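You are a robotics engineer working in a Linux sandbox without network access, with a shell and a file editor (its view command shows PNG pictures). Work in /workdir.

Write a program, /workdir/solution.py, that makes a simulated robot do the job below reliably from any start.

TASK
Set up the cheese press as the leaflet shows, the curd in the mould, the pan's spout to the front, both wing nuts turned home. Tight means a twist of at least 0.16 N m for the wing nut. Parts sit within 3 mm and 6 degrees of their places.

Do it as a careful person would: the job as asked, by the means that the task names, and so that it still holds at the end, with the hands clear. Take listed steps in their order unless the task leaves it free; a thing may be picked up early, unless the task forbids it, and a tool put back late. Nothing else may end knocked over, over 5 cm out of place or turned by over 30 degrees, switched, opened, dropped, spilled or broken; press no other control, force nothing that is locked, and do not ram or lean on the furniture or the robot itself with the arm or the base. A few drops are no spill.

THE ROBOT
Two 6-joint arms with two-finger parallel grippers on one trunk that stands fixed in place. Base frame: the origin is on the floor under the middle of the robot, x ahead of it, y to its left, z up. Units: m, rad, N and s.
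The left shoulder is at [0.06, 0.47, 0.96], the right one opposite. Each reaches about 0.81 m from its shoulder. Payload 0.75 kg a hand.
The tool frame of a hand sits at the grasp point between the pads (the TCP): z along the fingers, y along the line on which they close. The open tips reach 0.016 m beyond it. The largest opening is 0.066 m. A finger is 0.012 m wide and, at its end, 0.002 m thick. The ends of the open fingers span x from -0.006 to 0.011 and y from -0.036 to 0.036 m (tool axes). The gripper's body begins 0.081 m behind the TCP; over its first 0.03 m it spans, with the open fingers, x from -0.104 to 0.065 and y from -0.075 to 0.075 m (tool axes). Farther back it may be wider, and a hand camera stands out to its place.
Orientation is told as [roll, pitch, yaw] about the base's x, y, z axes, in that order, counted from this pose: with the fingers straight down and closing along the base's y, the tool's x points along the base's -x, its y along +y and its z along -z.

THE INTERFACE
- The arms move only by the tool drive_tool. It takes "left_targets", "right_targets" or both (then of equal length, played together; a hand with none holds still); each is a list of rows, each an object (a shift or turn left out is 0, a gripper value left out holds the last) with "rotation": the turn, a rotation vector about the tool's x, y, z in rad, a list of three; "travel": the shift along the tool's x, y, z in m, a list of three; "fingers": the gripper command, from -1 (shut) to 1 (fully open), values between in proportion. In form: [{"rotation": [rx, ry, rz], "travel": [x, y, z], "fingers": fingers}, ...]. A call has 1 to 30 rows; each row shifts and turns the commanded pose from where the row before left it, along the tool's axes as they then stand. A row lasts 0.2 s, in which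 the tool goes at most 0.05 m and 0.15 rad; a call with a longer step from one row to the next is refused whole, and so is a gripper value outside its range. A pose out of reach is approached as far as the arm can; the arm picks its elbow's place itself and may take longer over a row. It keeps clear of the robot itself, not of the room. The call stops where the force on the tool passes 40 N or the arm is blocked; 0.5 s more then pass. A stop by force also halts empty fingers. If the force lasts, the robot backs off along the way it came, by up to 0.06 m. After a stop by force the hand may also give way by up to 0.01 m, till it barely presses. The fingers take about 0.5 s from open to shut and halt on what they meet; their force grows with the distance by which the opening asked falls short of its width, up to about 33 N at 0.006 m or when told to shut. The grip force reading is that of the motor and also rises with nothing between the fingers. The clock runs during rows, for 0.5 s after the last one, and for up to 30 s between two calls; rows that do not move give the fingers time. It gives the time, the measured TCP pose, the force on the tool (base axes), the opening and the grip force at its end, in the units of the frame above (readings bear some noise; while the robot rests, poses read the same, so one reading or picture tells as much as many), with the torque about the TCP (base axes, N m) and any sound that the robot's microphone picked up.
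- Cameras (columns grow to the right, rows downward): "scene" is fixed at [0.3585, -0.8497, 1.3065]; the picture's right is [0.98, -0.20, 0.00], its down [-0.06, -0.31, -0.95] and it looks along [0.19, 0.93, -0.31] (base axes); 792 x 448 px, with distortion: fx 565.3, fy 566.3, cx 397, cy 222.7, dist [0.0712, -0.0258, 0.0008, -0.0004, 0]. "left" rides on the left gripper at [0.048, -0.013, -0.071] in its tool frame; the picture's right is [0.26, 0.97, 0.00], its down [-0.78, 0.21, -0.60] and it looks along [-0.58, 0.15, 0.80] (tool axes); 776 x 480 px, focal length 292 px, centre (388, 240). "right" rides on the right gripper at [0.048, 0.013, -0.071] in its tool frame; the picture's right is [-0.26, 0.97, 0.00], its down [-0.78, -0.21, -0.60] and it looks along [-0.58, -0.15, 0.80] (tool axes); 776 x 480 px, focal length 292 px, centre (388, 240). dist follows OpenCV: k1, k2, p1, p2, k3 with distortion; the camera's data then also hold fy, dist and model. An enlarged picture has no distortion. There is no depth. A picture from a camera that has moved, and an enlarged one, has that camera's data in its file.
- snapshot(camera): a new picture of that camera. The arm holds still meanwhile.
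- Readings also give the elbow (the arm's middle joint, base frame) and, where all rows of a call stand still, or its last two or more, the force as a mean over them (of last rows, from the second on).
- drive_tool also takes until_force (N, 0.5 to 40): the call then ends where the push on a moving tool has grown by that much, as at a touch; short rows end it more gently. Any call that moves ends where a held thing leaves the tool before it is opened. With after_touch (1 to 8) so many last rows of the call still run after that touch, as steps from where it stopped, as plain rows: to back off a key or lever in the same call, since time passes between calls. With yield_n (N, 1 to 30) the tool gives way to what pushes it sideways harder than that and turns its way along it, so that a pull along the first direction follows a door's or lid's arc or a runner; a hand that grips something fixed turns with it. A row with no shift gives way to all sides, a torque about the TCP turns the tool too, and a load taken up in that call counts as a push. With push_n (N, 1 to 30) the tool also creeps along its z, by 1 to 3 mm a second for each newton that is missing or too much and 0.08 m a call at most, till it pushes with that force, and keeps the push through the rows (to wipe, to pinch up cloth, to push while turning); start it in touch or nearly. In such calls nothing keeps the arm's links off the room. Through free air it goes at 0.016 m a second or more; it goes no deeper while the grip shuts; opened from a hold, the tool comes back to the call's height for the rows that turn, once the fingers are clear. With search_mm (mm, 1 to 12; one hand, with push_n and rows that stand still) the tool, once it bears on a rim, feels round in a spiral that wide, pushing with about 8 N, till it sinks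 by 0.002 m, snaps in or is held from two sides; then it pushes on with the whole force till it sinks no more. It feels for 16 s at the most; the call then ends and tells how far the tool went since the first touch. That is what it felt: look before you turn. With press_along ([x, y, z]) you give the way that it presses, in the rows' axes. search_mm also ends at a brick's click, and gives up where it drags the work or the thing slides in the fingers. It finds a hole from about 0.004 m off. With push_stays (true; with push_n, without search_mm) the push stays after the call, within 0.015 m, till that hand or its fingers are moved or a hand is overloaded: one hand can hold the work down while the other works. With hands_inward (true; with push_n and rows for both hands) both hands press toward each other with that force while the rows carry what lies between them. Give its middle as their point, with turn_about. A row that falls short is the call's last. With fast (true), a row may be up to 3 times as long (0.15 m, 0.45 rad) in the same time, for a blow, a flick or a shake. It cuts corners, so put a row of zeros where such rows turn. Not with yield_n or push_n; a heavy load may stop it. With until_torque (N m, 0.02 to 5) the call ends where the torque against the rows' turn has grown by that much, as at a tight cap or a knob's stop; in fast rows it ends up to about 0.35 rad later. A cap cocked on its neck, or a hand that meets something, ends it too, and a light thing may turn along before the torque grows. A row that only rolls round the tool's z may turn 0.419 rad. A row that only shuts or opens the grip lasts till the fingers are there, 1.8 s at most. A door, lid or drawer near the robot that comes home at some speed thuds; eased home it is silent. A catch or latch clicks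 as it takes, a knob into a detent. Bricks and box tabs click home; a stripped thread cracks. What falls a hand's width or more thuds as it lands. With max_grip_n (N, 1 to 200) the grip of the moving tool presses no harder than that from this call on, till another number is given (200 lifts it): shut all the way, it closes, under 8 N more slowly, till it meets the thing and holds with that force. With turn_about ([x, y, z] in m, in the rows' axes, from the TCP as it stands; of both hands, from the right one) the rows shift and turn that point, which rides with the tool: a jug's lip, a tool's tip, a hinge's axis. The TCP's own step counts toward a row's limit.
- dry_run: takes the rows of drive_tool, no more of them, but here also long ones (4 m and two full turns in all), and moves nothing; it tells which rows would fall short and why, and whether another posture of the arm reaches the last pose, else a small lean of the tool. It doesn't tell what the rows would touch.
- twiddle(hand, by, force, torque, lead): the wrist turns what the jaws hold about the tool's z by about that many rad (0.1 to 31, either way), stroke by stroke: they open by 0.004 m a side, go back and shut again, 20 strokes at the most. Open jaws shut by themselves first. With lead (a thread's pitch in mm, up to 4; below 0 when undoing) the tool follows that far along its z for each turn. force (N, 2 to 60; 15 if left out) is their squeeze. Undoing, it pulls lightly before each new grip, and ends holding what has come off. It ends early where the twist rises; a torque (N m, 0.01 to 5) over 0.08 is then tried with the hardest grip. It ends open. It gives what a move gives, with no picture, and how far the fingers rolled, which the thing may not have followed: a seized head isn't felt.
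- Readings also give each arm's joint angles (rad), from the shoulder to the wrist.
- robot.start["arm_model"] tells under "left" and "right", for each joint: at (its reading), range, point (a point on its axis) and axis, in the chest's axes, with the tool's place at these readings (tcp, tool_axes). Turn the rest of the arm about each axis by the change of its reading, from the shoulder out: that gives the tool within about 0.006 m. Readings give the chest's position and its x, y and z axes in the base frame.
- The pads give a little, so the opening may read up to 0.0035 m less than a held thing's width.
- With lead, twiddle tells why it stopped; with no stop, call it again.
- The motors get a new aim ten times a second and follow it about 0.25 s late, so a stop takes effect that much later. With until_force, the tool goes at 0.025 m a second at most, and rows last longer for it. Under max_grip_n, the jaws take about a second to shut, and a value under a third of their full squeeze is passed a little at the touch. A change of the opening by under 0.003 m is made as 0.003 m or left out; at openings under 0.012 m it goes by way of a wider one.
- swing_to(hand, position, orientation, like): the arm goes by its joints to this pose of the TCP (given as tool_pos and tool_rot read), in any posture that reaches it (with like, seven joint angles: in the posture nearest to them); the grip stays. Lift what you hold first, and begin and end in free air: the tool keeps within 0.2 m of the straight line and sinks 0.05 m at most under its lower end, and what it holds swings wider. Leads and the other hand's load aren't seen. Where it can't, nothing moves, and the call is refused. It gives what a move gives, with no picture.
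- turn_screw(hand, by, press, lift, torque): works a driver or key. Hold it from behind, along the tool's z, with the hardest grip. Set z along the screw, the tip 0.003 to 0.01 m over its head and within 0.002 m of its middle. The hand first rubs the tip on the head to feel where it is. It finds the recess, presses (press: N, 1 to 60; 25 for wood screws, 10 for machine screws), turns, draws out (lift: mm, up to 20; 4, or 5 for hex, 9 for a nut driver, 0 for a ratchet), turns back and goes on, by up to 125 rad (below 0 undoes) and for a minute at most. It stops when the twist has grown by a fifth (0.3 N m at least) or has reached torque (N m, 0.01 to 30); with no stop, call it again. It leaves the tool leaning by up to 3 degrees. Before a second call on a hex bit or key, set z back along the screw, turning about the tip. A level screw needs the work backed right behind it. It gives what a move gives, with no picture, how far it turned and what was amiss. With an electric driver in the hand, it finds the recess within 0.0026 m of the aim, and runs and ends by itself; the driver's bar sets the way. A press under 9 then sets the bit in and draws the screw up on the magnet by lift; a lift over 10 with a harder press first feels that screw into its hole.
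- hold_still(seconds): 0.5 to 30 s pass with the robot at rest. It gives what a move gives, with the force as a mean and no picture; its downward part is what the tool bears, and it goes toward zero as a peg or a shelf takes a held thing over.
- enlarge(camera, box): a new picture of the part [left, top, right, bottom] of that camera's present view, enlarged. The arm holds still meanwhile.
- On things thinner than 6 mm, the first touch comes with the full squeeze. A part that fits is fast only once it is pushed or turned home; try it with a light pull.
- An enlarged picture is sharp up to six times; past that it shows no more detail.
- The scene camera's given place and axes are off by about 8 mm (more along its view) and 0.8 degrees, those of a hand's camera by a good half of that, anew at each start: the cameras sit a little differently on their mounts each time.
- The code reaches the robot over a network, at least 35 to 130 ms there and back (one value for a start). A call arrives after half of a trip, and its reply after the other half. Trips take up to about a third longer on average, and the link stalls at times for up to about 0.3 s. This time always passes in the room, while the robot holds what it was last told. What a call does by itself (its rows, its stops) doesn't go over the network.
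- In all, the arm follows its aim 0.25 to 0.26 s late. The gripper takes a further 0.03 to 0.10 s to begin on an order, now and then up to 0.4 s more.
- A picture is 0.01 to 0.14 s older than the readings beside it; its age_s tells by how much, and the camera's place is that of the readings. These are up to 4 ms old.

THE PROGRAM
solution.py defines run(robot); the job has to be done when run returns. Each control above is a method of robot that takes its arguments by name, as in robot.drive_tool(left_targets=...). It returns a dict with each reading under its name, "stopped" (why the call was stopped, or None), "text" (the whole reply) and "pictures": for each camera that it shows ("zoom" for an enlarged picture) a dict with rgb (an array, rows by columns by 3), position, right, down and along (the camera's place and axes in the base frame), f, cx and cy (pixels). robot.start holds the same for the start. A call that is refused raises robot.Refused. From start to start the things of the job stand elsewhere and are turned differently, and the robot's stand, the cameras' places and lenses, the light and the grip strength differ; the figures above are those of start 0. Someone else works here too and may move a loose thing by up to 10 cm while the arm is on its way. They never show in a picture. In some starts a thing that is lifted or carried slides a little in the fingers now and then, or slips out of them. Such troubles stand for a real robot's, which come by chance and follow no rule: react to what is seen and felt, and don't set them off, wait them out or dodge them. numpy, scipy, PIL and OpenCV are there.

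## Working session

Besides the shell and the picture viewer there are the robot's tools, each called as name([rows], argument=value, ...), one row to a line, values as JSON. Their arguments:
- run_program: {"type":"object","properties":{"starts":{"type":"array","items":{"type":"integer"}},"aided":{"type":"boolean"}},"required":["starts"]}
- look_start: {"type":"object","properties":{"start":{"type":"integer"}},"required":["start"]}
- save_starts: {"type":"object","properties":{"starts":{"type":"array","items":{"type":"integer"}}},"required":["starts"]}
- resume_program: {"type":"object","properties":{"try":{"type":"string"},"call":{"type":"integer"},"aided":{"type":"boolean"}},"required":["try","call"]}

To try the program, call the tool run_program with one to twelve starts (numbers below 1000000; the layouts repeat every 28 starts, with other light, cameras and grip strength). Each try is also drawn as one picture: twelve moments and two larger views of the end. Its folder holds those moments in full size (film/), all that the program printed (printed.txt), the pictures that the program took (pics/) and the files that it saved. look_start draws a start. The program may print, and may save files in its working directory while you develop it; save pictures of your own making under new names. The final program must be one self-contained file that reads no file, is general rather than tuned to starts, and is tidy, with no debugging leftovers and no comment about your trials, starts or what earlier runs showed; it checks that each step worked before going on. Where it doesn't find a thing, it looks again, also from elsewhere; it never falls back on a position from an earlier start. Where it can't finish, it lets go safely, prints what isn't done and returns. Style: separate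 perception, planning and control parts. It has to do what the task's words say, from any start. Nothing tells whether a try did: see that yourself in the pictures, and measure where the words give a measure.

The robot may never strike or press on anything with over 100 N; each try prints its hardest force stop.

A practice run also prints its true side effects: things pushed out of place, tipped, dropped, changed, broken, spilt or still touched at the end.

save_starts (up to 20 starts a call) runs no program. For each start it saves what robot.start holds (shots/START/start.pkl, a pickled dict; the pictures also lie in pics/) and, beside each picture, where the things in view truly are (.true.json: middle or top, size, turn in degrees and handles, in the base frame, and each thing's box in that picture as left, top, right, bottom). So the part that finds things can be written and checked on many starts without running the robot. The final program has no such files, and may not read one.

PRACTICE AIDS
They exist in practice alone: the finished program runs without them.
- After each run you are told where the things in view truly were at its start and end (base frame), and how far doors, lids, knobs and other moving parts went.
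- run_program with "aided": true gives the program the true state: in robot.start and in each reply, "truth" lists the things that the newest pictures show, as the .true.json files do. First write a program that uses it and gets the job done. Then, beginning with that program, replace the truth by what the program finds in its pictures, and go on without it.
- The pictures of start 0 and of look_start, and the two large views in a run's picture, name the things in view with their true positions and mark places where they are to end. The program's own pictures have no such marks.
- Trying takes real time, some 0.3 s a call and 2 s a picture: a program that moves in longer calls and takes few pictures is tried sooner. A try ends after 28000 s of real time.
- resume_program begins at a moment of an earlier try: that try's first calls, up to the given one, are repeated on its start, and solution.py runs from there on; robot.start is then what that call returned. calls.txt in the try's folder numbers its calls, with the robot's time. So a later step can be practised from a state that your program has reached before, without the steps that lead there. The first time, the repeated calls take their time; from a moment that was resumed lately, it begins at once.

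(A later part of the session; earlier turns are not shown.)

View /workdir/o.png

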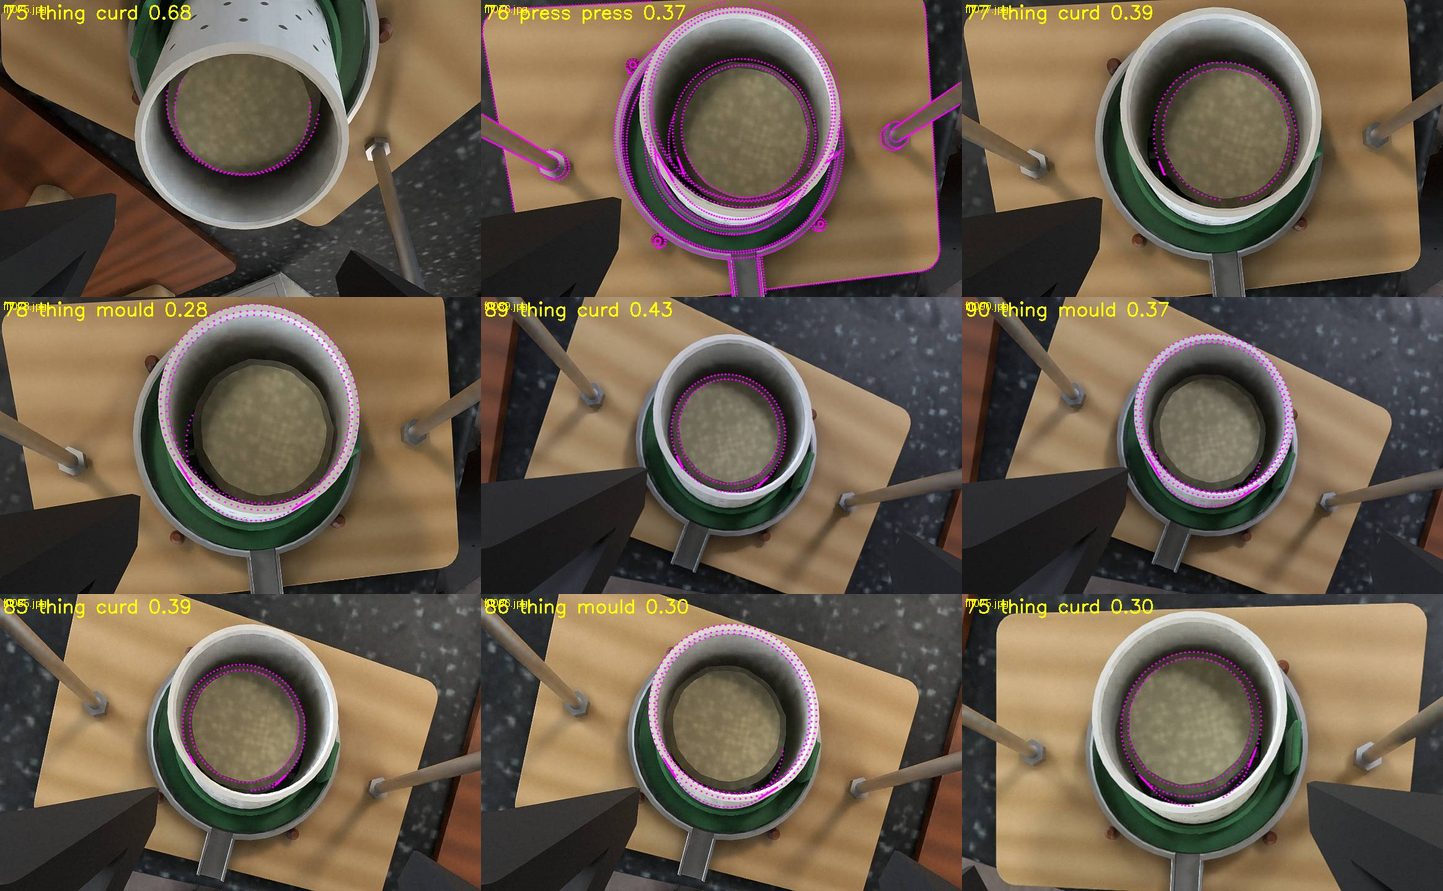

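```bash
cd /workdir; sed -n '/^def load_world/,$p' dev.py; sed -n '/^class Shot/,/^def /p' src/d_calibration.py; sed -n '/^class Lathe/,/^class Placed/p' src/a_geometry.py
```

```text
def load_world(s):
    h,things,fx,bd,fr,sd=pickle.load(open('/workdir/old/w%d.pkl'%s,'rb')); W=World(h); W.things=[Thing(KINDS[n],T) for n,T in things]
    W.fixtures=[(RESTS,fx),(STAKES,fx)]; W.backdrop=bd; W.front=fr; W.side=sd; W.chart=Chart(*WORKPLACE,Survey.CELL); return W
class Replay:
    """state of a run at a call: arms at the logged readings, world of the last checkpoint"""
    def __init__(s,run,call):
        s.log=pickle.load(open(f'/workdir/runs/{run}/log.pkl','rb')); start=int(run.split('start')[-1])
        n=max(k for k in (int(f.split('_')[-1][:-4]) for f in glob.glob(f'/workdir/runs/{run}/state_*.pkl')) if k<=call)
        d=pickle.load(open(f'/workdir/runs/{run}/state_{n}.pkl','rb')); rb=FakeRobot(start); s.arms=[Arm(rb,k) for k in ('right','left')]
        for a,(o,m) in zip(s.arms,d['cal']): a.offsets,a.mount=o,m
        W=s.world=World(d['h']); W.things=[Thing(KINDS[n],T) for n,T in d['things']]; W.fixtures=[(RESTS,d['fx']),(STAKES,d['fx'])]; W.front,W.side=d['front'],d['side']
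        W.chart=Chart(*WORKPLACE,Survey.CELL); sh=W.chart.spots.shape[:2]; f=np.unpackbits(d['bd'])[:sh[0]*sh[1]].reshape(sh)
        W.backdrop=(distance_transform_edt(1-f)-distance_transform_edt(f))*W.chart.cell; W.seated={STEPS[i]:W.things[j] for i,j in d['seated']}
        first=int(open(f'/workdir/runs/{run}/log.txt').readline()[1:].split()[0]); s.first=first-2 if first>8 else 0
        s.at(call)
    def at(s,call):
        for e in s.log:
            if e['n']+s.first<=call and 'left_tool_pos' in e:
                for a in s.arms: a.note(e)
class Shot(View):
    """A picture of a hand camera, with the joint readings at which it was taken."""

    def __init__(self, picture, arm):
        super().__init__(picture, None)
        told = shift(picture["position"])
        axes = np.stack([picture["right"], picture["down"], picture["along"]], 1)
        told[:3, :3] = Rotation.from_matrix(axes).as_matrix()
        self.arm, self.opening = arm, arm.opening
        self.reading = joint_angles(arm.shoulder, told @ invert(CAMERA_MOUNT[arm.side]))
        self.calibrate()

    def calibrate(self):
        self.tool = tool_pose(self.arm.shoulder, self.reading + self.arm.offsets)
        self.pose = self.tool @ self.arm.mount
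        self.blockers = [(fingers_shape(self.opening), self.tool)]

    def in_hand(self):
        """The same picture, with the tool frame for its world."""
        view = copy.copy(self)
        view.pose, view.blockers = self.arm.mount, [(fingers_shape(self.opening), HOME)]
        return view

    def free_of_fingers(self):
        mask = np.full(self.rgb.shape[:2], 255, np.uint8)
        for solid in fingers_shape(self.opening).solids:
            outline = self.project(carry(self.tool, solid.corners))[0].clip(-9000, 9000)
            cv2.fillConvexPoly(mask, cv2.convexHull(outline.astype(np.int32)), 0)
        return cv2.erode(mask, np.ones((7, 7), np.uint8))


def calibrate_camera(arm, shots):
class Lathe:
    """A solid turned about an upright axis; the profile lists (r, z) anticlockwise."""
    CELL = 0.25 * MM

    def __init__(self, profile, at=(0, 0, 0)):
        self.a = np.array(profile, float) * MM
        self.b = np.roll(self.a, -1, axis=0)
        self.table_start = np.array([0, self.a[:, 1].min() - 0.03])
        self.at = np.array(at, float) * MM
        self.corners = np.concatenate([along_ring(r, self.at + z * Z, 1)[0] for r, z in self.a])

    def edges(self, eye, step):
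        pieces = [along_ring(r, self.at + z * Z, step) for r, z in self.a if r > 0]
        eye = eye - self.at
        for (r0, z0), (r1, z1) in zip(self.a, self.b):
            if z1 - z0 > 2 * MM and r0 + r1 > 0:
                cosine = (r0 + (r1 - r0) * (eye[2] - z0) / (z1 - z0)) / max(norm(eye[:2]), 1e-9)
                if abs(cosine) < 1:
                    angle = math.atan2(eye[1], eye[0]) + np.array([-1, 1]) * math.acos(cosine)
                    out = np.stack([np.cos(angle), np.sin(angle), 0 * angle], 1)
                    pieces.append(along_lines(self.at + r0 * out + z0 * Z, self.at + r1 * out + z1 * Z, step))
        return joined(pieces)

    def skin(self, step):
        """Points all over the surface."""
        profile = np.r_[self.a, along_lines(self.a, self.b, step)[0]]
        return np.concatenate([along_ring(r, self.at + z * Z, step)[0] for r, z in profile if r > 0])

    def entry(self, eye, rays):
        """The multiple of each ray at which it first meets the solid."""
        eye = eye - self.at
        (r0, z0), (r1, z1) = self.a.T[:, :, None], self.b.T[:, :, None]
        rise, flare = np.where(z1 == z0, 1e-7, z1 - z0), r1 - r0
        u0, u1 = r0 * rise + flare * (eye[2] - z0), flare * rays[:, 2]
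        a = rise ** 2 * (rays[:, :2] ** 2).sum(1) - u1 ** 2
        b = rise ** 2 * (rays[:, :2] @ eye[:2]) - u0 * u1
        c = rise ** 2 * (eye[:2] @ eye[:2]) - u0 ** 2
        with np.errstate(all="ignore"):
            t = (np.array([-1, 1])[:, None, None] * np.sqrt(b * b - a * c) - b) / a
            t = np.where(z1 == z0, (z0 - eye[2]) / rays[:, 2], t)
            r = np.hypot(eye[0] + t * rays[:, 0], eye[1] + t * rays[:, 1])
            share = ((r - r0) * flare + (eye[2] + t * rays[:, 2] - z0) * rise) / (flare ** 2 + rise ** 2)
            return np.where((t > 0) & (share >= 0) & (share <= 1) & (r0 + r1 > 0), t, np.inf).min((0, 1))

    def table(self):
        """Signed distances from the profile, by radius and height."""
        inside = np.zeros(np.int32((self.a.max(0) - self.table_start + 0.03) / self.CELL), np.uint8)
        cv2.fillPoly(inside, [np.int32(np.rint((self.a - self.table_start)[:, ::-1] / self.CELL))], 1)
        return np.float32(distance_transform_edt(1 - inside) - distance_transform_edt(inside)) * self.CELL

    def distance(self, points):
        x, y, z = (points - self.at).T
        row, column = np.sqrt(x * x + y * y) / self.CELL, (z - self.table_start[1]) / self.CELL
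        i, j = np.minimum(row, len(self.table) - 1), column.clip(0, self.table.shape[1] - 1)
        return self.table[np.int32(i + 0.5), np.int32(j + 0.5)] + np.sqrt((row - i) ** 2 + (column - j) ** 2) * self.CELL


class Hull:
    """A convex solid round the given corners."""

    def __init__(self, corners):
        self.corners = np.array(corners, float) * MM
        hull = ConvexHull(self.corners)
        self.planes = np.unique(hull.equations.round(7), axis=0)
        ends, normals = [], []
        for face, neighbours in enumerate(hull.neighbors):
            for corner, other in enumerate(neighbours):
                pair = hull.equations[[face, other], :3]
                if other > face and pair[0] @ pair[1] < 0.9999:
                    ends.append(self.corners[np.delete(hull.simplices[face], corner)])
                    normals.append(pair)
        self.ends, self.normals = np.array(ends), np.array(normals)
        self.sharp = (self.normals[:, 0] * self.normals[:, 1]).sum(1) < math.cos(50 * DEG)

    def edges(self, eye, step):
        facing = np.einsum("efi,ei->ef", self.normals, eye - self.ends[:, 0]) > 0
        shown = (facing[:, 0] != facing[:, 1]) | (facing[:, 0] & self.sharp)
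        return along_lines(self.ends[shown, 0], self.ends[shown, 1], step)

    def skin(self, step):
        spans = zip(self.corners.min(0), self.corners.max(0))
        grid = np.stack(combinations(*[np.arange(low + step / 2, high, step) for low, high in spans]), 1)
        heights = grid @ self.planes[:, :3].T + self.planes[:, 3]
        near = (heights < 0).all(1)[:, None] & (heights > -step)
        faces = (grid[:, None] - heights[..., None] * self.planes[:, :3])[near]
        faces = faces[self.distance(faces) < 1e-6]
        return np.r_[self.corners, along_lines(self.ends[:, 0], self.ends[:, 1], step)[0], faces]

    def entry(self, eye, rays):
        speed = self.planes[:, :3] @ rays.T
        t = -(self.planes @ np.append(eye, 1))[:, None] / np.where(speed == 0, 1e-12, speed)
        first, last = np.where(speed < 0, t, 0).max(0), np.where(speed >= 0, t, np.inf).min(0)
        return np.where(first < last, first, np.inf)

    def distance(self, points):
        return (self.planes[:, :3] @ points.T + self.planes[:, 3:]).max(0)


def box(xs, ys, zs):
    return Hull(list(itertools.product(xs, ys, zs)))


def slab(length, width, z0, z1, rounding):
    arc = [(length / 2 - rounding * (1 - math.cos(a)), width / 2 - rounding * (1 - math.sin(a)))
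           for a in np.linspace(0, math.pi / 2, 4)]
    return Hull([(x * i, y * j, z) for x, y in arc for i in (-1, 1) for j in (-1, 1) for z in (z0, z1)])


class Placed:
```

```bash
cd /workdir && wc -l src/*.py && cat mk.py && cat exp/f2.py && cat exp/harness.txt
```

```text
   334 src/a_geometry.py
   101 src/b_models.py
   176 src/c_vision.py
   146 src/d_calibration.py
    86 src/e_search.py
   244 src/f_world.py
   460 src/g_plan.py
   220 src/h_press.py
   109 src/kin0.py
   161 src/m_control.py
   477 src/n_skills.py
    12 src/z_job.py
  2526 total
"""mk.py final | full | exp/x.py s1 s2 ... | exp/x.py RUN:call"""
import sys, glob, pickle, zlib, base64, os, numpy as np, json, py_compile
src=''.join(open(f).read() for f in sorted(glob.glob('/workdir/src/[a-z]_*.py')))
a=sys.argv[1:]
if a[0]!='final':
    states={}
    if len(a)>1 and ':' in a[1]:
        r,c=a[1].split(':'); states=dict(resume=pickle.load(open(f'/workdir/runs/{r}/state_{c}.pkl','rb')),call=int(c))
    else:
        for s in map(int,a[1:]):
            run=('010' if s<6 else '013' if s<17 else '019')+'_start%d'%s
            h,things,fx,bd,fr,sd=pickle.load(open('/workdir/old/w%d.pkl'%s,'rb')); c=pickle.load(open(f'/workdir/runs/{run}/cal.pkl','rb'))[1]
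            key=tuple(pickle.load(open(f'/workdir/shots/{s}/start.pkl','rb'))['pictures']['scene']['position'])
            states[key]=dict(cal=[c['right'],c['left']],h=h,things=things,fx=fx,front=fr,side=sd,bd=np.packbits(bd<0),seated=[])
    src+=open('/workdir/src/tap.txt').read()+"STATES = %r\n"%base64.b64encode(zlib.compress(pickle.dumps(states)))
    src+="TRACE_METHODS = 'get_to_know find_again find_front take put_down drag place_base insert fit set_aside turn_nut tighten look_round hand_over press_down inspect centre_curd align slide'.split(); MARKS = ('fit', 'place_base', 'turn_nut', 'find_front', 'inspect')\n"
    src+=open('/workdir/exp/harness.txt').read()
    if a[0]!='full': src+=open(a[0]).read()
open('/workdir/solution.py','w').write(src); py_compile.compile('/workdir/solution.py',doraise=True); print(src.count('\n'),'lines')
def tnut(nut):
    t = min(truth(NUT), key=lambda t: norm(np.array(t['centre']) - nut.centre), default=None); b = truth(BASE)
    return t and 'true z %.1f yaw %.0f' % ((t['foot_top_z'][0] - (b[0]['foot_top_z'][0] if b else D.worker.world.height)) * 1e3, t['yaw'])
def run_down(w, step):
    nut = w.world.seated[step]; checkpoint('run_down')
    arm, lean, last = w.reach_nut(nut)
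    for i in range(45):
        w.face_nut(arm, nut, lean, last); lag = w.watch_nut(arm, nut)
        h = difference(w.world.base.pose, nut.pose)[2] * 1e3
        L('nut h %.1f yaw %.0f lag %.0f' % (h, heading(nut.pose) / DEG, lag / DEG), tnut(nut))
        if h < 217.6 or (lag > 20 * DEG and h < 219): break
        w.stroke(arm, nut, lean, last, 8)
    arm.glide(arm.tool @ shift(-APPROACH * Z))
def main(w):
    if not w.world.seated:
        w.persist(w.find_front)
        w.persist(w.place_base)
    for step in STEPS:
        if step not in w.world.seated: w.persist(w.fit, step)
    for step in STEPS[-2:]: w.persist(run_down, w, step)
    checkpoint('end')

# ---- dev harness ----
import base64 as _b64, zlib as _zl, sys as _sys, os as _os
KINDS = {k.name: k for k in (BASE, PAN, GRID, MOULD, CURD, FOLLOWER, PUSHER, BAR, SPRING, WASHER, NUT, BOARD)}
TRUE_NAME = {'base': 'press base', 'pan': 'drip pan', 'grid': 'draining grid', 'mould': 'cheese mould', 'curd': 'wrapped curd', 'follower': 'follower disc', 'pusher': 'pusher block', 'bar': 'pressure bar', 'spring': 'press spring', 'washer': 'spring washer', 'nut': 'wing nut'}
class D: robot = None; first = 0; n = 0; depth = 0; t0 = _tm.time(); worker = None; draw = True
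def L(*a):
    with open('log.txt', 'a') as f: print('#%d t%.0f r%.0f' % (D.first + len(D.robot.log), D.robot.last.get('time_s', 0), _tm.time() - D.t0), ' ' * D.depth, *a, file=f)
def pack(w):
    W = w.world
    return dict(cal=[(a.offsets, a.mount) for a in w.arms], h=W.height, things=[(t.kind.name, t.pose) for t in W.things], fx=W.fixtures[0][1], front=W.front, side=W.side,
                bd=np.packbits(W.backdrop < 0), seated=[(STEPS.index(s), W.things.index(t)) for s, t in W.seated.items()])
def unpack(w, d):
    for a, (o, m) in zip(w.arms, d['cal']): a.offsets, a.mount = o, m
    W = w.world = World(d['h']); W.things = [Thing(KINDS[n], T) for n, T in d['things']]; W.fixtures = [(RESTS, d['fx']), (STAKES, d['fx'])]; W.front, W.side = d['front'], d['side']
    W.chart = Chart(*WORKPLACE, Survey.CELL); sh = W.chart.spots.shape[:2]; f = np.unpackbits(d['bd'])[:sh[0] * sh[1]].reshape(sh)
    W.backdrop = (distance_transform_edt(1 - f) - distance_transform_edt(f)) * W.chart.cell
    W.seated = {STEPS[i]: W.things[j] for i, j in d['seated']}
def checkpoint(tag):
    w = D.worker
    if w.world is None or w.world.backdrop is None or any(a.load for a in w.arms): return
    n = D.first + max([0] + [e['n'] for e in D.robot.log if e['name'] in ('drive_tool', 'swing_to')])
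    _pk.dump(pack(w), open('state_%d.pkl' % n, 'wb')); L('checkpoint', n, tag)
def _name(shape): return next((k.name for k in KINDS.values() if k.shape is shape), 'press' if isinstance(shape, Shape) else 'fingers')
_fit0, _seek0 = fit_pose, seek_pose
def fit_pose(*a, **k): return _logged(_fit0, *a, **k)
def seek_pose(*a, **k): return _logged(_seek0, *a, **k)
def _logged(_fit, views, shape, pose, spread, reaches, pivot=None, others=()):
    new, support = _fit(views, shape, pose, spread, reaches, pivot, others)
    caller = _sys._getframe(2).f_code.co_name
    if caller == 'seek_pose': return new, support
    if caller not in ('measure_afresh', 'calibrate_camera'):
        D.n += 1; c = place_of(pivot) if pivot is not None and caller != 'measure_load' else carry(pose, shape.centre)
        L('fit%d' % D.n, caller[8:], _name(shape), 'v%d sup %.2f' % (len(views), support), 'd', (carry(new @ invert(pose), c) - c) * 1e3, (pose[:3, :3] @ difference(pose, new)[3:] / DEG).round(1))
        if D.draw:
            v = views[-1]; im = v.rgb[..., ::-1].copy()
            for u in v.project(visible_edges(v, shape, new, others, None)[0])[0]: cv2.circle(im, (int(u[0] * 16), int(u[1] * 16)), 16, (255, 0, 255), -1, cv2.LINE_AA, 4)
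            cv2.putText(im, '%d %s %s %.2f' % (D.n, caller[8:], _name(shape), support), (5, 30), 0, 1, (0, 255, 255), 2)
            cv2.imwrite('fit%03d.jpg' % D.n, im, [cv2.IMWRITE_JPEG_QUALITY, 70])
    return new, support
def _say(x):
    if isinstance(x, Thing): return '%s%s t%d' % (x.kind.name, (x.centre * 1e3).round(), slant(x.pose) / DEG)
    if isinstance(x, Step): return 'step%d:%s' % (STEPS.index(x), x.kind.name)
    if isinstance(x, Arm): return x.side
    if isinstance(x, Pull): return '<%s rod %d %s>' % (x.arm.side, x.rod * 1e3, (x.travel[:2] * 1e3).round())
    if isinstance(x, Kind): return x.name
    if isinstance(x, Visit):
        T = x.spot.pose @ x.grip.tool
        return '<%s lean %d az %d at %s c%.1f%s>' % (x.arm.side, math.copysign(180 - slant(T) / DEG, -T[2, 0]), heading(T, 1) / DEG - 90, (place_of(x.spot.pose) * 1e3).round(), x.cost, ' FINAL' if x.spot.final else ' AIR' if x.spot.giver else '')
    if isinstance(x, (list, tuple)) and len(x) < 7: return '[' + ' '.join(map(_say, x)) + ']'
    if isinstance(x, np.ndarray): return '%s y%.0f' % ((place_of(x) * 1e3).round(), heading(x) / DEG) if x.shape == (4, 4) else str(x) if x.size < 7 else ''
    return '%.3g' % x if isinstance(x, (float, int)) else ''
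def _traced(f, mark=False):
    def g(*a, **k):
        if mark: checkpoint(f.__name__ + ' ' + ' '.join(map(_say, a)))
        planning = f.__name__.startswith('plan') or f.__name__ == 'lettering'
        if not planning: L(f.__name__, *map(_say, a))
        D.depth += 1; t = _tm.time()
        try: r = f(*a, **k)
        except Trouble as e: L('!!', f.__name__, type(e).__name__, e); raise
        finally: D.depth -= 1
        if planning: L(f.__name__, '->', _say(r), '%.0fs' % (_tm.time() - t))
        return r
    return g
for _n in TRACE_METHODS:
    if hasattr(Worker, _n): setattr(Worker, _n, _traced(getattr(Worker, _n), _n in MARKS))
for _n in 'plan_transfer plan_workplace plan_pull plan_strokes lettering'.split(): globals()[_n] = _traced(globals()[_n])
_settle = Arm.settle
def _s(a, tool, *r):
    n = len(D.robot.log); _settle(a, tool, *r); L('settle', len(D.robot.log) - n, (place_of(a.tool) - place_of(tool)) * 1e3)
Arm.settle = _s
_shut = Arm.shut
def _h(a, *r): _shut(a, *r); L('shut -> %.1f' % (a.opening * 1e3), 'F', a.force)
Arm.shut = _h
_winit = Worker.__init__
def _wi(w, robot): _winit(w, robot); D.worker = w
Worker.__init__ = _wi
def truth(kind): return [t for t in getattr(D.robot, 'truth_now', []) if t['name'] == TRUE_NAME[kind.name]]
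_final_run = globals().get('run')
def run(robot):
    D.robot = robot = Tap(robot)
    try:
        states = _pk.loads(_zl.decompress(_b64.b64decode(STATES)))
        if 'resume' in states:
            D.first = states['call']; w = Worker(robot); unpack(w, states['resume'])
            for a in w.arms: a.swing(a.q)
            main(w)
        elif states:
            s = min(states, key=lambda k: norm(np.array(k) - robot.start['pictures']['scene']['position']))
            w = Worker(robot); unpack(w, states[s])
            for a in w.arms:
                a.swing(np.r_[a.q[0], a.q[1] - 0.3, a.q[2:4], 1.9, a.q[5]]); a.go([PARKED * a.mirror])
            main(w)
        else: _final_run(robot)
    except Exception:
        print(''.join(_tb.format_exc().splitlines(True)[-8:])); L(_tb.format_exc())
    L('end'); robot.save()
```

```bash
cd /workdir && cat src/a_geometry.py src/b_models.py
```

```text
"""Sets up the cheese press as its leaflet shows.

The file has these parts:
  GEOMETRY    poses, the arms' kinematics and the shapes of the hand and of the parts
  PERCEPTION  calibration of the arms and cameras, finding and measuring the parts
  PLANNING    grasps, regrasps, free paths and a working place for the press
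  CONTROL     precise moves of the soft arms
  THE JOB     the leaflet's steps, each checked before the next

Lengths are in metres, but in millimetres in the tables of shapes. A pose is a 4 x 4 matrix.
"""
import copy
import functools
import itertools
import math
from dataclasses import dataclass, field

import cv2
import numpy as np
from numpy.linalg import norm
from scipy.ndimage import distance_transform_edt, map_coordinates
from scipy.sparse import csr_matrix
from scipy.sparse.csgraph import dijkstra
from scipy.spatial import ConvexHull
from scipy.spatial.distance import cdist
from scipy.spatial.transform import Rotation

# ======================================================================================
# GEOMETRY
# ======================================================================================

MM = 0.001
DEG = math.pi / 180
X, Y, Z = np.eye(3)
HOME = np.eye(4)


class Trouble(Exception):
    """A step did not work."""


def unit(v):
    return v / np.maximum(norm(v, axis=-1, keepdims=True), 1e-12)


def wrap(angle, period=2 * math.pi):
    return (angle + period / 2) % period - period / 2


def shift(offset):
    offset = np.asarray(offset, float)
    pose = np.tile(HOME, offset.shape[:-1] + (1, 1))
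    pose[..., :3, 3] = offset
    return pose


def turn(axis, angle=1.0):
    vector = np.asarray(angle, float)[..., None] * axis
    pose = np.tile(HOME, vector.shape[:-1] + (1, 1))
    pose[..., :3, :3] = Rotation.from_rotvec(vector.reshape(-1, 3)).as_matrix().reshape(pose[..., :3, :3].shape)
    return pose


def nudge(step):
    """The pose of a shift and a rotation vector."""
    return shift(step[..., :3]) @ turn(step[..., 3:])


def difference(a, b):
    """The shift and the rotation vector that lead from pose a to pose b, in the axes of a."""
    step = invert(a) @ b
    spin = Rotation.from_matrix(step[..., :3, :3].reshape(-1, 3, 3)).as_rotvec()
    return np.concatenate([step[..., :3, 3], spin.reshape(step.shape[:-2] + (3,))], -1)


def invert(pose):
    inverse = np.zeros_like(pose)
    inverse[..., :3, :3] = np.swapaxes(pose[..., :3, :3], -1, -2)
    inverse[..., :3, 3:] = -inverse[..., :3, :3] @ pose[..., :3, 3:]
    inverse[..., 3, 3] = 1
    return inverse


def carry(pose, points):
    """Takes points from the frame of a pose to the frame in which the pose is given."""
    points = np.asarray(points, float)
    if points.ndim == 1:
        return pose[..., :3, :3] @ points + pose[..., :3, 3]
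    return points @ np.swapaxes(pose[..., :3, :3], -1, -2) + pose[..., None, :3, 3]


def place_of(pose):
    return pose[..., :3, 3]


def heading(pose, axis=0):
    return np.arctan2(pose[..., 1, axis], pose[..., 0, axis])


def slant(pose):
    """The angle between the z axis of a pose and the vertical."""
    return np.arccos(np.clip(pose[..., 2, 2], -1, 1))


def levelled(pose):
    return shift(place_of(pose)) @ turn(Z, heading(pose))


def leaning(azimuth, lean, spin=0.0):
    """A hand whose fingers point down, lean toward an azimuth and are spun about their length."""
    return turn(Z, azimuth) @ turn(Y, math.pi - np.asarray(lean)) @ turn(Z, spin)


def combinations(*values):
    return [grid.ravel() for grid in np.meshgrid(*values, indexing="ij")]


def circle(count):
    return np.arange(count) * 2 * math.pi / count


# ---- Kinematics: waist, shoulder, elbow, forearm roll, wrist bend, wrist roll ----------

UPPER_ARM = np.array([0.05955, 0.0, 0.3])
FOREARM = 0.3
WRIST_TO_TCP = 0.1997
JOINT_RANGE = np.array([[-3.054, -1.815, 0.035, -3.054, -1.832, -3.054],
                        [3.054, 1.221, 3.106, 3.054, 2.199, 3.054]])


def link_poses(shoulder, q):
    """The poses of the upper arm, the forearm, the wrist and the tool."""
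    upper = shift(shoulder) @ turn(Z, q[..., 0]) @ turn(Y, q[..., 1])
    fore = upper @ shift(UPPER_ARM) @ turn(Y, q[..., 2])
    wrist = fore @ shift(FOREARM * Z) @ turn(Z, q[..., 3]) @ turn(Y, q[..., 4])
    return upper, fore, wrist, wrist @ turn(Z, q[..., 5]) @ shift(WRIST_TO_TCP * Z)


def tool_pose(shoulder, q):
    return link_poses(shoulder, q)[3]


def joint_angles(shoulder, tool):
    """The posture with the elbow up that gives a tool pose; NaN where it is out of reach."""
    wrist = place_of(tool) - WRIST_TO_TCP * tool[..., :3, 2] - shoulder
    upper, crook = norm(UPPER_ARM), math.atan2(UPPER_ARM[0], UPPER_ARM[2])
    cosine = ((wrist ** 2).sum(-1) - upper ** 2 - FOREARM ** 2) / (2 * upper * FOREARM)
    bend = np.arccos(np.clip(cosine, -1, 1))
    waist = np.arctan2(wrist[..., 1], wrist[..., 0])
    lift = (np.arctan2(norm(wrist[..., :2], axis=-1), wrist[..., 2]) - crook
            - np.arctan2(FOREARM * np.sin(bend), upper + FOREARM * np.cos(bend)))
    rest = invert(turn(Z, waist) @ turn(Y, lift + bend + crook)) @ tool
    q = np.stack([waist, lift, bend + crook, np.arctan2(rest[..., 1, 2], rest[..., 0, 2]),
                  slant(rest), np.arctan2(rest[..., 2, 1], -rest[..., 2, 0])], -1)
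    return np.where((abs(cosine) < 1)[..., None], q, np.nan)


# ---- Solids: each tells its edges, what it hides and how far points are from it --------

def along_lines(starts, ends, step):
    """Points along line segments, and the direction at each."""
    counts = np.maximum(1, np.round(norm(ends - starts, axis=1) / step)).astype(int)
    line = np.repeat(np.arange(len(starts)), counts)
    share = (np.arange(len(line)) - np.repeat(np.cumsum(counts) - counts, counts) + 0.5) / counts[line]
    return starts[line] + share[:, None] * (ends - starts)[line], unit(ends - starts)[line]


def along_ring(radius, centre, step):
    angle = circle(max(12, round(2 * math.pi * radius / step)))
    outward = np.stack([np.cos(angle), np.sin(angle), 0 * angle], 1)
    return centre + radius * outward, np.cross(Z, outward)


def joined(pieces):
    return tuple(np.concatenate(column) for column in zip(*pieces))


class Lathe:
    """A solid turned about an upright axis; the profile lists (r, z) anticlockwise."""
    CELL = 0.25 * MM

    def __init__(self, profile, at=(0, 0, 0)):
        self.a = np.array(profile, float) * MM
        self.b = np.roll(self.a, -1, axis=0)
        self.table_start = np.array([0, self.a[:, 1].min() - 0.03])
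        self.at = np.array(at, float) * MM
        self.corners = np.concatenate([along_ring(r, self.at + z * Z, 1)[0] for r, z in self.a])

    def edges(self, eye, step):
        pieces = [along_ring(r, self.at + z * Z, step) for r, z in self.a if r > 0]
        eye = eye - self.at
        for (r0, z0), (r1, z1) in zip(self.a, self.b):
            if z1 - z0 > 2 * MM and r0 + r1 > 0:
                cosine = (r0 + (r1 - r0) * (eye[2] - z0) / (z1 - z0)) / max(norm(eye[:2]), 1e-9)
                if abs(cosine) < 1:
                    angle = math.atan2(eye[1], eye[0]) + np.array([-1, 1]) * math.acos(cosine)
                    out = np.stack([np.cos(angle), np.sin(angle), 0 * angle], 1)
                    pieces.append(along_lines(self.at + r0 * out + z0 * Z, self.at + r1 * out + z1 * Z, step))
        return joined(pieces)

    def skin(self, step):
        """Points all over the surface."""
        profile = np.r_[self.a, along_lines(self.a, self.b, step)[0]]
        return np.concatenate([along_ring(r, self.at + z * Z, step)[0] for r, z in profile if r > 0])

    def entry(self, eye, rays):
        """The multiple of each ray at which it first meets the solid."""
        eye = eye - self.at
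        (r0, z0), (r1, z1) = self.a.T[:, :, None], self.b.T[:, :, None]
        rise, flare = np.where(z1 == z0, 1e-7, z1 - z0), r1 - r0
        u0, u1 = r0 * rise + flare * (eye[2] - z0), flare * rays[:, 2]
        a = rise ** 2 * (rays[:, :2] ** 2).sum(1) - u1 ** 2
        b = rise ** 2 * (rays[:, :2] @ eye[:2]) - u0 * u1
        c = rise ** 2 * (eye[:2] @ eye[:2]) - u0 ** 2
        with np.errstate(all="ignore"):
            t = (np.array([-1, 1])[:, None, None] * np.sqrt(b * b - a * c) - b) / a
            t = np.where(z1 == z0, (z0 - eye[2]) / rays[:, 2], t)
            r = np.hypot(eye[0] + t * rays[:, 0], eye[1] + t * rays[:, 1])
            share = ((r - r0) * flare + (eye[2] + t * rays[:, 2] - z0) * rise) / (flare ** 2 + rise ** 2)
            return np.where((t > 0) & (share >= 0) & (share <= 1) & (r0 + r1 > 0), t, np.inf).min((0, 1))

    def table(self):
        """Signed distances from the profile, by radius and height."""
        inside = np.zeros(np.int32((self.a.max(0) - self.table_start + 0.03) / self.CELL), np.uint8)
        cv2.fillPoly(inside, [np.int32(np.rint((self.a - self.table_start)[:, ::-1] / self.CELL))], 1)
        return np.float32(distance_transform_edt(1 - inside) - distance_transform_edt(inside)) * self.CELL

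    def distance(self, points):
        x, y, z = (points - self.at).T
        row, column = np.sqrt(x * x + y * y) / self.CELL, (z - self.table_start[1]) / self.CELL
        i, j = np.minimum(row, len(self.table) - 1), column.clip(0, self.table.shape[1] - 1)
        return self.table[np.int32(i + 0.5), np.int32(j + 0.5)] + np.sqrt((row - i) ** 2 + (column - j) ** 2) * self.CELL


class Hull:
    """A convex solid round the given corners."""

    def __init__(self, corners):
        self.corners = np.array(corners, float) * MM
        hull = ConvexHull(self.corners)
        self.planes = np.unique(hull.equations.round(7), axis=0)
        ends, normals = [], []
        for face, neighbours in enumerate(hull.neighbors):
            for corner, other in enumerate(neighbours):
                pair = hull.equations[[face, other], :3]
                if other > face and pair[0] @ pair[1] < 0.9999:
                    ends.append(self.corners[np.delete(hull.simplices[face], corner)])
                    normals.append(pair)
        self.ends, self.normals = np.array(ends), np.array(normals)
        self.sharp = (self.normals[:, 0] * self.normals[:, 1]).sum(1) < math.cos(50 * DEG)

    def edges(self, eye, step):
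        facing = np.einsum("efi,ei->ef", self.normals, eye - self.ends[:, 0]) > 0
        shown = (facing[:, 0] != facing[:, 1]) | (facing[:, 0] & self.sharp)
        return along_lines(self.ends[shown, 0], self.ends[shown, 1], step)

    def skin(self, step):
        spans = zip(self.corners.min(0), self.corners.max(0))
        grid = np.stack(combinations(*[np.arange(low + step / 2, high, step) for low, high in spans]), 1)
        heights = grid @ self.planes[:, :3].T + self.planes[:, 3]
        near = (heights < 0).all(1)[:, None] & (heights > -step)
        faces = (grid[:, None] - heights[..., None] * self.planes[:, :3])[near]
        faces = faces[self.distance(faces) < 1e-6]
        return np.r_[self.corners, along_lines(self.ends[:, 0], self.ends[:, 1], step)[0], faces]

    def entry(self, eye, rays):
        speed = self.planes[:, :3] @ rays.T
        t = -(self.planes @ np.append(eye, 1))[:, None] / np.where(speed == 0, 1e-12, speed)
        first, last = np.where(speed < 0, t, 0).max(0), np.where(speed >= 0, t, np.inf).min(0)
        return np.where(first < last, first, np.inf)

    def distance(self, points):
        return (self.planes[:, :3] @ points.T + self.planes[:, 3:]).max(0)


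def box(xs, ys, zs):
    return Hull(list(itertools.product(xs, ys, zs)))


def slab(length, width, z0, z1, rounding):
    arc = [(length / 2 - rounding * (1 - math.cos(a)), width / 2 - rounding * (1 - math.sin(a)))
           for a in np.linspace(0, math.pi / 2, 4)]
    return Hull([(x * i, y * j, z) for x, y in arc for i in (-1, 1) for j in (-1, 1) for z in (z0, z1)])


class Placed:
    """A solid or a shape at a pose."""

    def __init__(self, shape, pose):
        self.shape, self.pose, self.inverse = shape, pose, invert(pose)
        self.corners = carry(pose, shape.corners)

    def edges(self, eye, step):
        points, directions = self.shape.edges(carry(self.inverse, eye), step)
        return carry(self.pose, points), directions @ self.pose[:3, :3].T

    def entry(self, eye, rays):
        return self.shape.entry(carry(self.inverse, eye), rays @ self.pose[:3, :3])

    def distance(self, points):
        return self.shape.distance(carry(self.inverse, points))


class Shape:
    """Solids that make one body, with the rims of drilled holes as (radius, x, y, z)."""

    def __init__(self, *solids, holes=()):
        self.solids, self.holes = solids, np.array(holes, float) * MM
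        self.corners = np.concatenate([solid.corners for solid in solids])
        self.low, self.high = self.corners.min(0), self.corners.max(0)
        self.centre = (self.low + self.high) / 2
        self.radius = norm(self.corners - self.centre, axis=1).max()

    def edges(self, eye, step):
        return joined([solid.edges(eye, step) for solid in self.solids]
                      + [along_ring(hole[0], hole[1:], step) for hole in self.holes])

    def entry(self, eye, rays):
        first = np.full(len(rays), np.inf)
        near = norm(np.cross(unit(rays), self.centre - eye), axis=1) < self.radius
        if near.any():
            first[near] = np.min([solid.entry(eye, rays[near]) for solid in self.solids], 0)
        return first

    def distance(self, points):
        return np.min([solid.distance(points) for solid in self.solids], 0)

    def skin(self, step):
        return np.concatenate([solid.skin(step) for solid in self.solids])

    def hull(self):
        return Hull(self.corners / MM)


# ---- The hand, in the tool frame --------------------------------------------------------

FULL_OPENING = 0.066
PICTURE_SIZE, FOCAL_LENGTH = np.array([776, 480]), 292.0
CAMERA_MOUNT = {"left": nudge(np.array([0.04806, -0.01282, -0.07036, -0.54401, -0.4187, 1.26392])),
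                "right": nudge(np.array([0.04806, 0.01274, -0.07101, -0.44755, -0.5824, 1.75929]))}
FINGER_TIP = np.array([3.9, 0, 16.1]) * MM

# A finger's corners as (x, distance out from the jaw, z).
FINGER_BLADE = ([(x, out, 16.1) for x in (-1.1, 8.9) for out in (0, 2)]
                + [(x, out, -40) for x in (-21.3, 19.6) for out in (5.6, 26.2)])
FINGER_ROOT = [(x, out, z) for x, z in ((-21, -38), (19, -38), (-28, -62), (31, -52), (22, -84), (-26, -84))
               for out in (5, 33)]
FINGER_EDGES = np.array([[(8.59, 2.05, 16.1), (18.04, 21.88, -30)], [(8.9, 0, 16.1), (17.53, 5.05, -30)],
                         [(-1.12, 0, 16.06), (-21.27, 5.52, -40)], [(8.9, 0, 16.1), (-1.12, 0, 16.06)],
                         [(2.35, 1.88, -1.25), (7.74, 5.05, -30)], [(2.35, 1.88, -1.25), (-11.16, 5.52, -40)]])
HAND_BODY = [box((-30, 28), (-75, 75), (-110, -81)), box((-105, -45), (-23, 23), (-132, -81)),
             box((42, 65), (-26, 26), (-100, -72)), box((-45, 30), (-30, 30), (-200, -110))]
HAND_CORNERS = np.concatenate([solid.corners for solid in HAND_BODY])


def both_fingers(corners, opening):
    return [(np.array(corners) + [0, opening / MM / 2, 0]) * [1, side, 1] for side in (1, -1)]


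@functools.lru_cache(64)
def fingers_shape(opening):
    return Shape(*[Hull(corners) for piece in (FINGER_BLADE, FINGER_ROOT) for corners in both_fingers(piece, opening)])


def hand_shape(opening):
    return Shape(*fingers_shape(opening).solids, *HAND_BODY)


class FingerEdges:
    """The sharp edges of the open fingers, which the hand's camera always sees."""
    centre, radius = np.array([0, 0, -0.01]), 0.04

    def __init__(self, opening):
        self.lines = np.concatenate(both_fingers(FINGER_EDGES, opening)) * MM

    def edges(self, _eye, step):
        return along_lines(self.lines[:, 0], self.lines[:, 1], step)

    @staticmethod
    def entry(_eye, rays):
        return np.full(len(rays), np.inf)


# ---- The parts; each stands on the origin of its frame ----------------------------------

ROD_X, ROD_TOP, BAR_TOP = 0.095, 0.235, 0.1715
WING = [(8, 3.3), (18, 8), (23, 17), (23, 20.5), (19.3, 24), (15.4, 23.7), (8, 14.2)]

PLINTH, PLINTH_ROOM = slab(240, 160, 2, 28, 12), Shape(slab(280, 200, -10, 60, 30))
PLINTH_RIM = along_lines(*PLINTH.ends[(PLINTH.ends[..., 2] < 3 * MM).all(1)].swapaxes(0, 1), 8 * MM)[0] + 5 * MM * Z
RODS = [Lathe([(0, 0), (7.2, 0), (7.2, 6.5), (3.8, 6.5), (3.8, 206), (3, 207), (0, 207)], (x, 0, 28)) for x in (-95, 95)]
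PEGS = [Lathe([(0, 0), (3.5, 0), (3.5, 7), (1.5, 9.5), (0, 9.5)], (x, y, 28)) for x in (-45.7, 45.7) for y in (-45.7, 45.7)]
RESTS = Shape(*[box((-18, 18), (y - 8, y + 8), (10, 18)) for y in (-20, -85)])
STAKES = Shape(*[Lathe([(0, 0), (3.5, 0), (3.5, 16), (0, 16)], (0, y, 10)) for y in (50, 110)])
UPRIGHT, ON_ITS_SIDE, UPSIDE_DOWN = turn(X, np.array([0, 90, 180]) * DEG)


@dataclass(eq=False)
class Kind:
    """A kind of thing. Its shape repeats after a turn by the period (0: round), and if reversible, upside down."""
    name: str
    material: str
    shape: Shape
    period: float = 0.0
    reversible: bool = False
    rests: tuple = (UPRIGHT,)


BASE = Kind("base", "wood", Shape(PLINTH, *RODS, *PEGS), math.pi)
PAN = Kind("pan", "pale", Shape(
    Lathe([(0, 0), (60, 0), (60, 18), (57.4, 18), (56.4, 16), (56.4, 3.5), (0, 3.5)]),
    box((-9, -7), (-88, -59), (1.5, 14.4)), box((7, 9), (-88, -59), (1.5, 14.4)), box((-7, 7), (-88, -59), (1.5, 4))),
    2 * math.pi)
GRID = Kind("grid", "green", Shape(
    Lathe([(0, 0), (55.5, 0), (55.5, 5), (45, 5), (45, 11.5), (42.3, 11.5), (40.6, 9), (40.6, 5), (0, 5)]),
    box((49, 53), (-10, 10), (5, 34))), 2 * math.pi)
MOULD = Kind("mould", "pale", Shape(Lathe([(36, 0), (39, 0), (39, 75), (36.7, 75), (36, 73)])),
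             rests=(UPRIGHT, ON_ITS_SIDE))
CURD = Kind("curd", "curd", Shape(Lathe([(0, 0), (29, 0), (32, 4), (32, 51), (28, 55), (0, 55)])), reversible=True,
            rests=(UPRIGHT, ON_ITS_SIDE))
FOLLOWER = Kind("follower", "blue", Shape(Lathe([(0, 0), (35.5, 0), (35.5, 10), (9, 10), (9, 26), (7, 28), (0, 28)])))
PUSHER = Kind("pusher", "wood", Shape(
    Lathe([(11, 0), (18, 0), (18, 50), (6, 50), (6, 62), (4, 64), (0, 64), (0, 21), (9.7, 21), (9.7, 1.5)])),
    rests=(UPRIGHT, ON_ITS_SIDE))
BAR = Kind("bar", "wood", Shape(slab(232, 36, 0, 20, 6), holes=[(5, -95, 0, 20), (5, 95, 0, 20), (6.5, 0, 0, 20)]),
           math.pi, reversible=True)
SPRING = Kind("spring", "coil", Shape(Lathe([(6.3, 0.4), (8.7, 0.4), (8.7, 39.6), (6.3, 39.6)])), reversible=True,
              rests=(UPRIGHT, ON_ITS_SIDE))
WASHER = Kind("washer", "dark", Shape(Lathe([(4.25, 0), (13, 0), (13, 5), (5, 5), (4.25, 4.2)])), reversible=True)
NUT = Kind("nut", "brass", Shape(Lathe([(5, 0), (9, 0), (9, 14), (5, 14), (4.2, 13), (4.2, 1)]),
                                 *[Hull([(side * x, y, z) for x, z in WING for y in (-2, 2)]) for side in (-1, 1)]),
           math.pi, rests=(UPRIGHT, ON_ITS_SIDE))
BOARD = Kind("board", "board", Shape(slab(270, 320, 0, 10, 15)), math.pi)
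```

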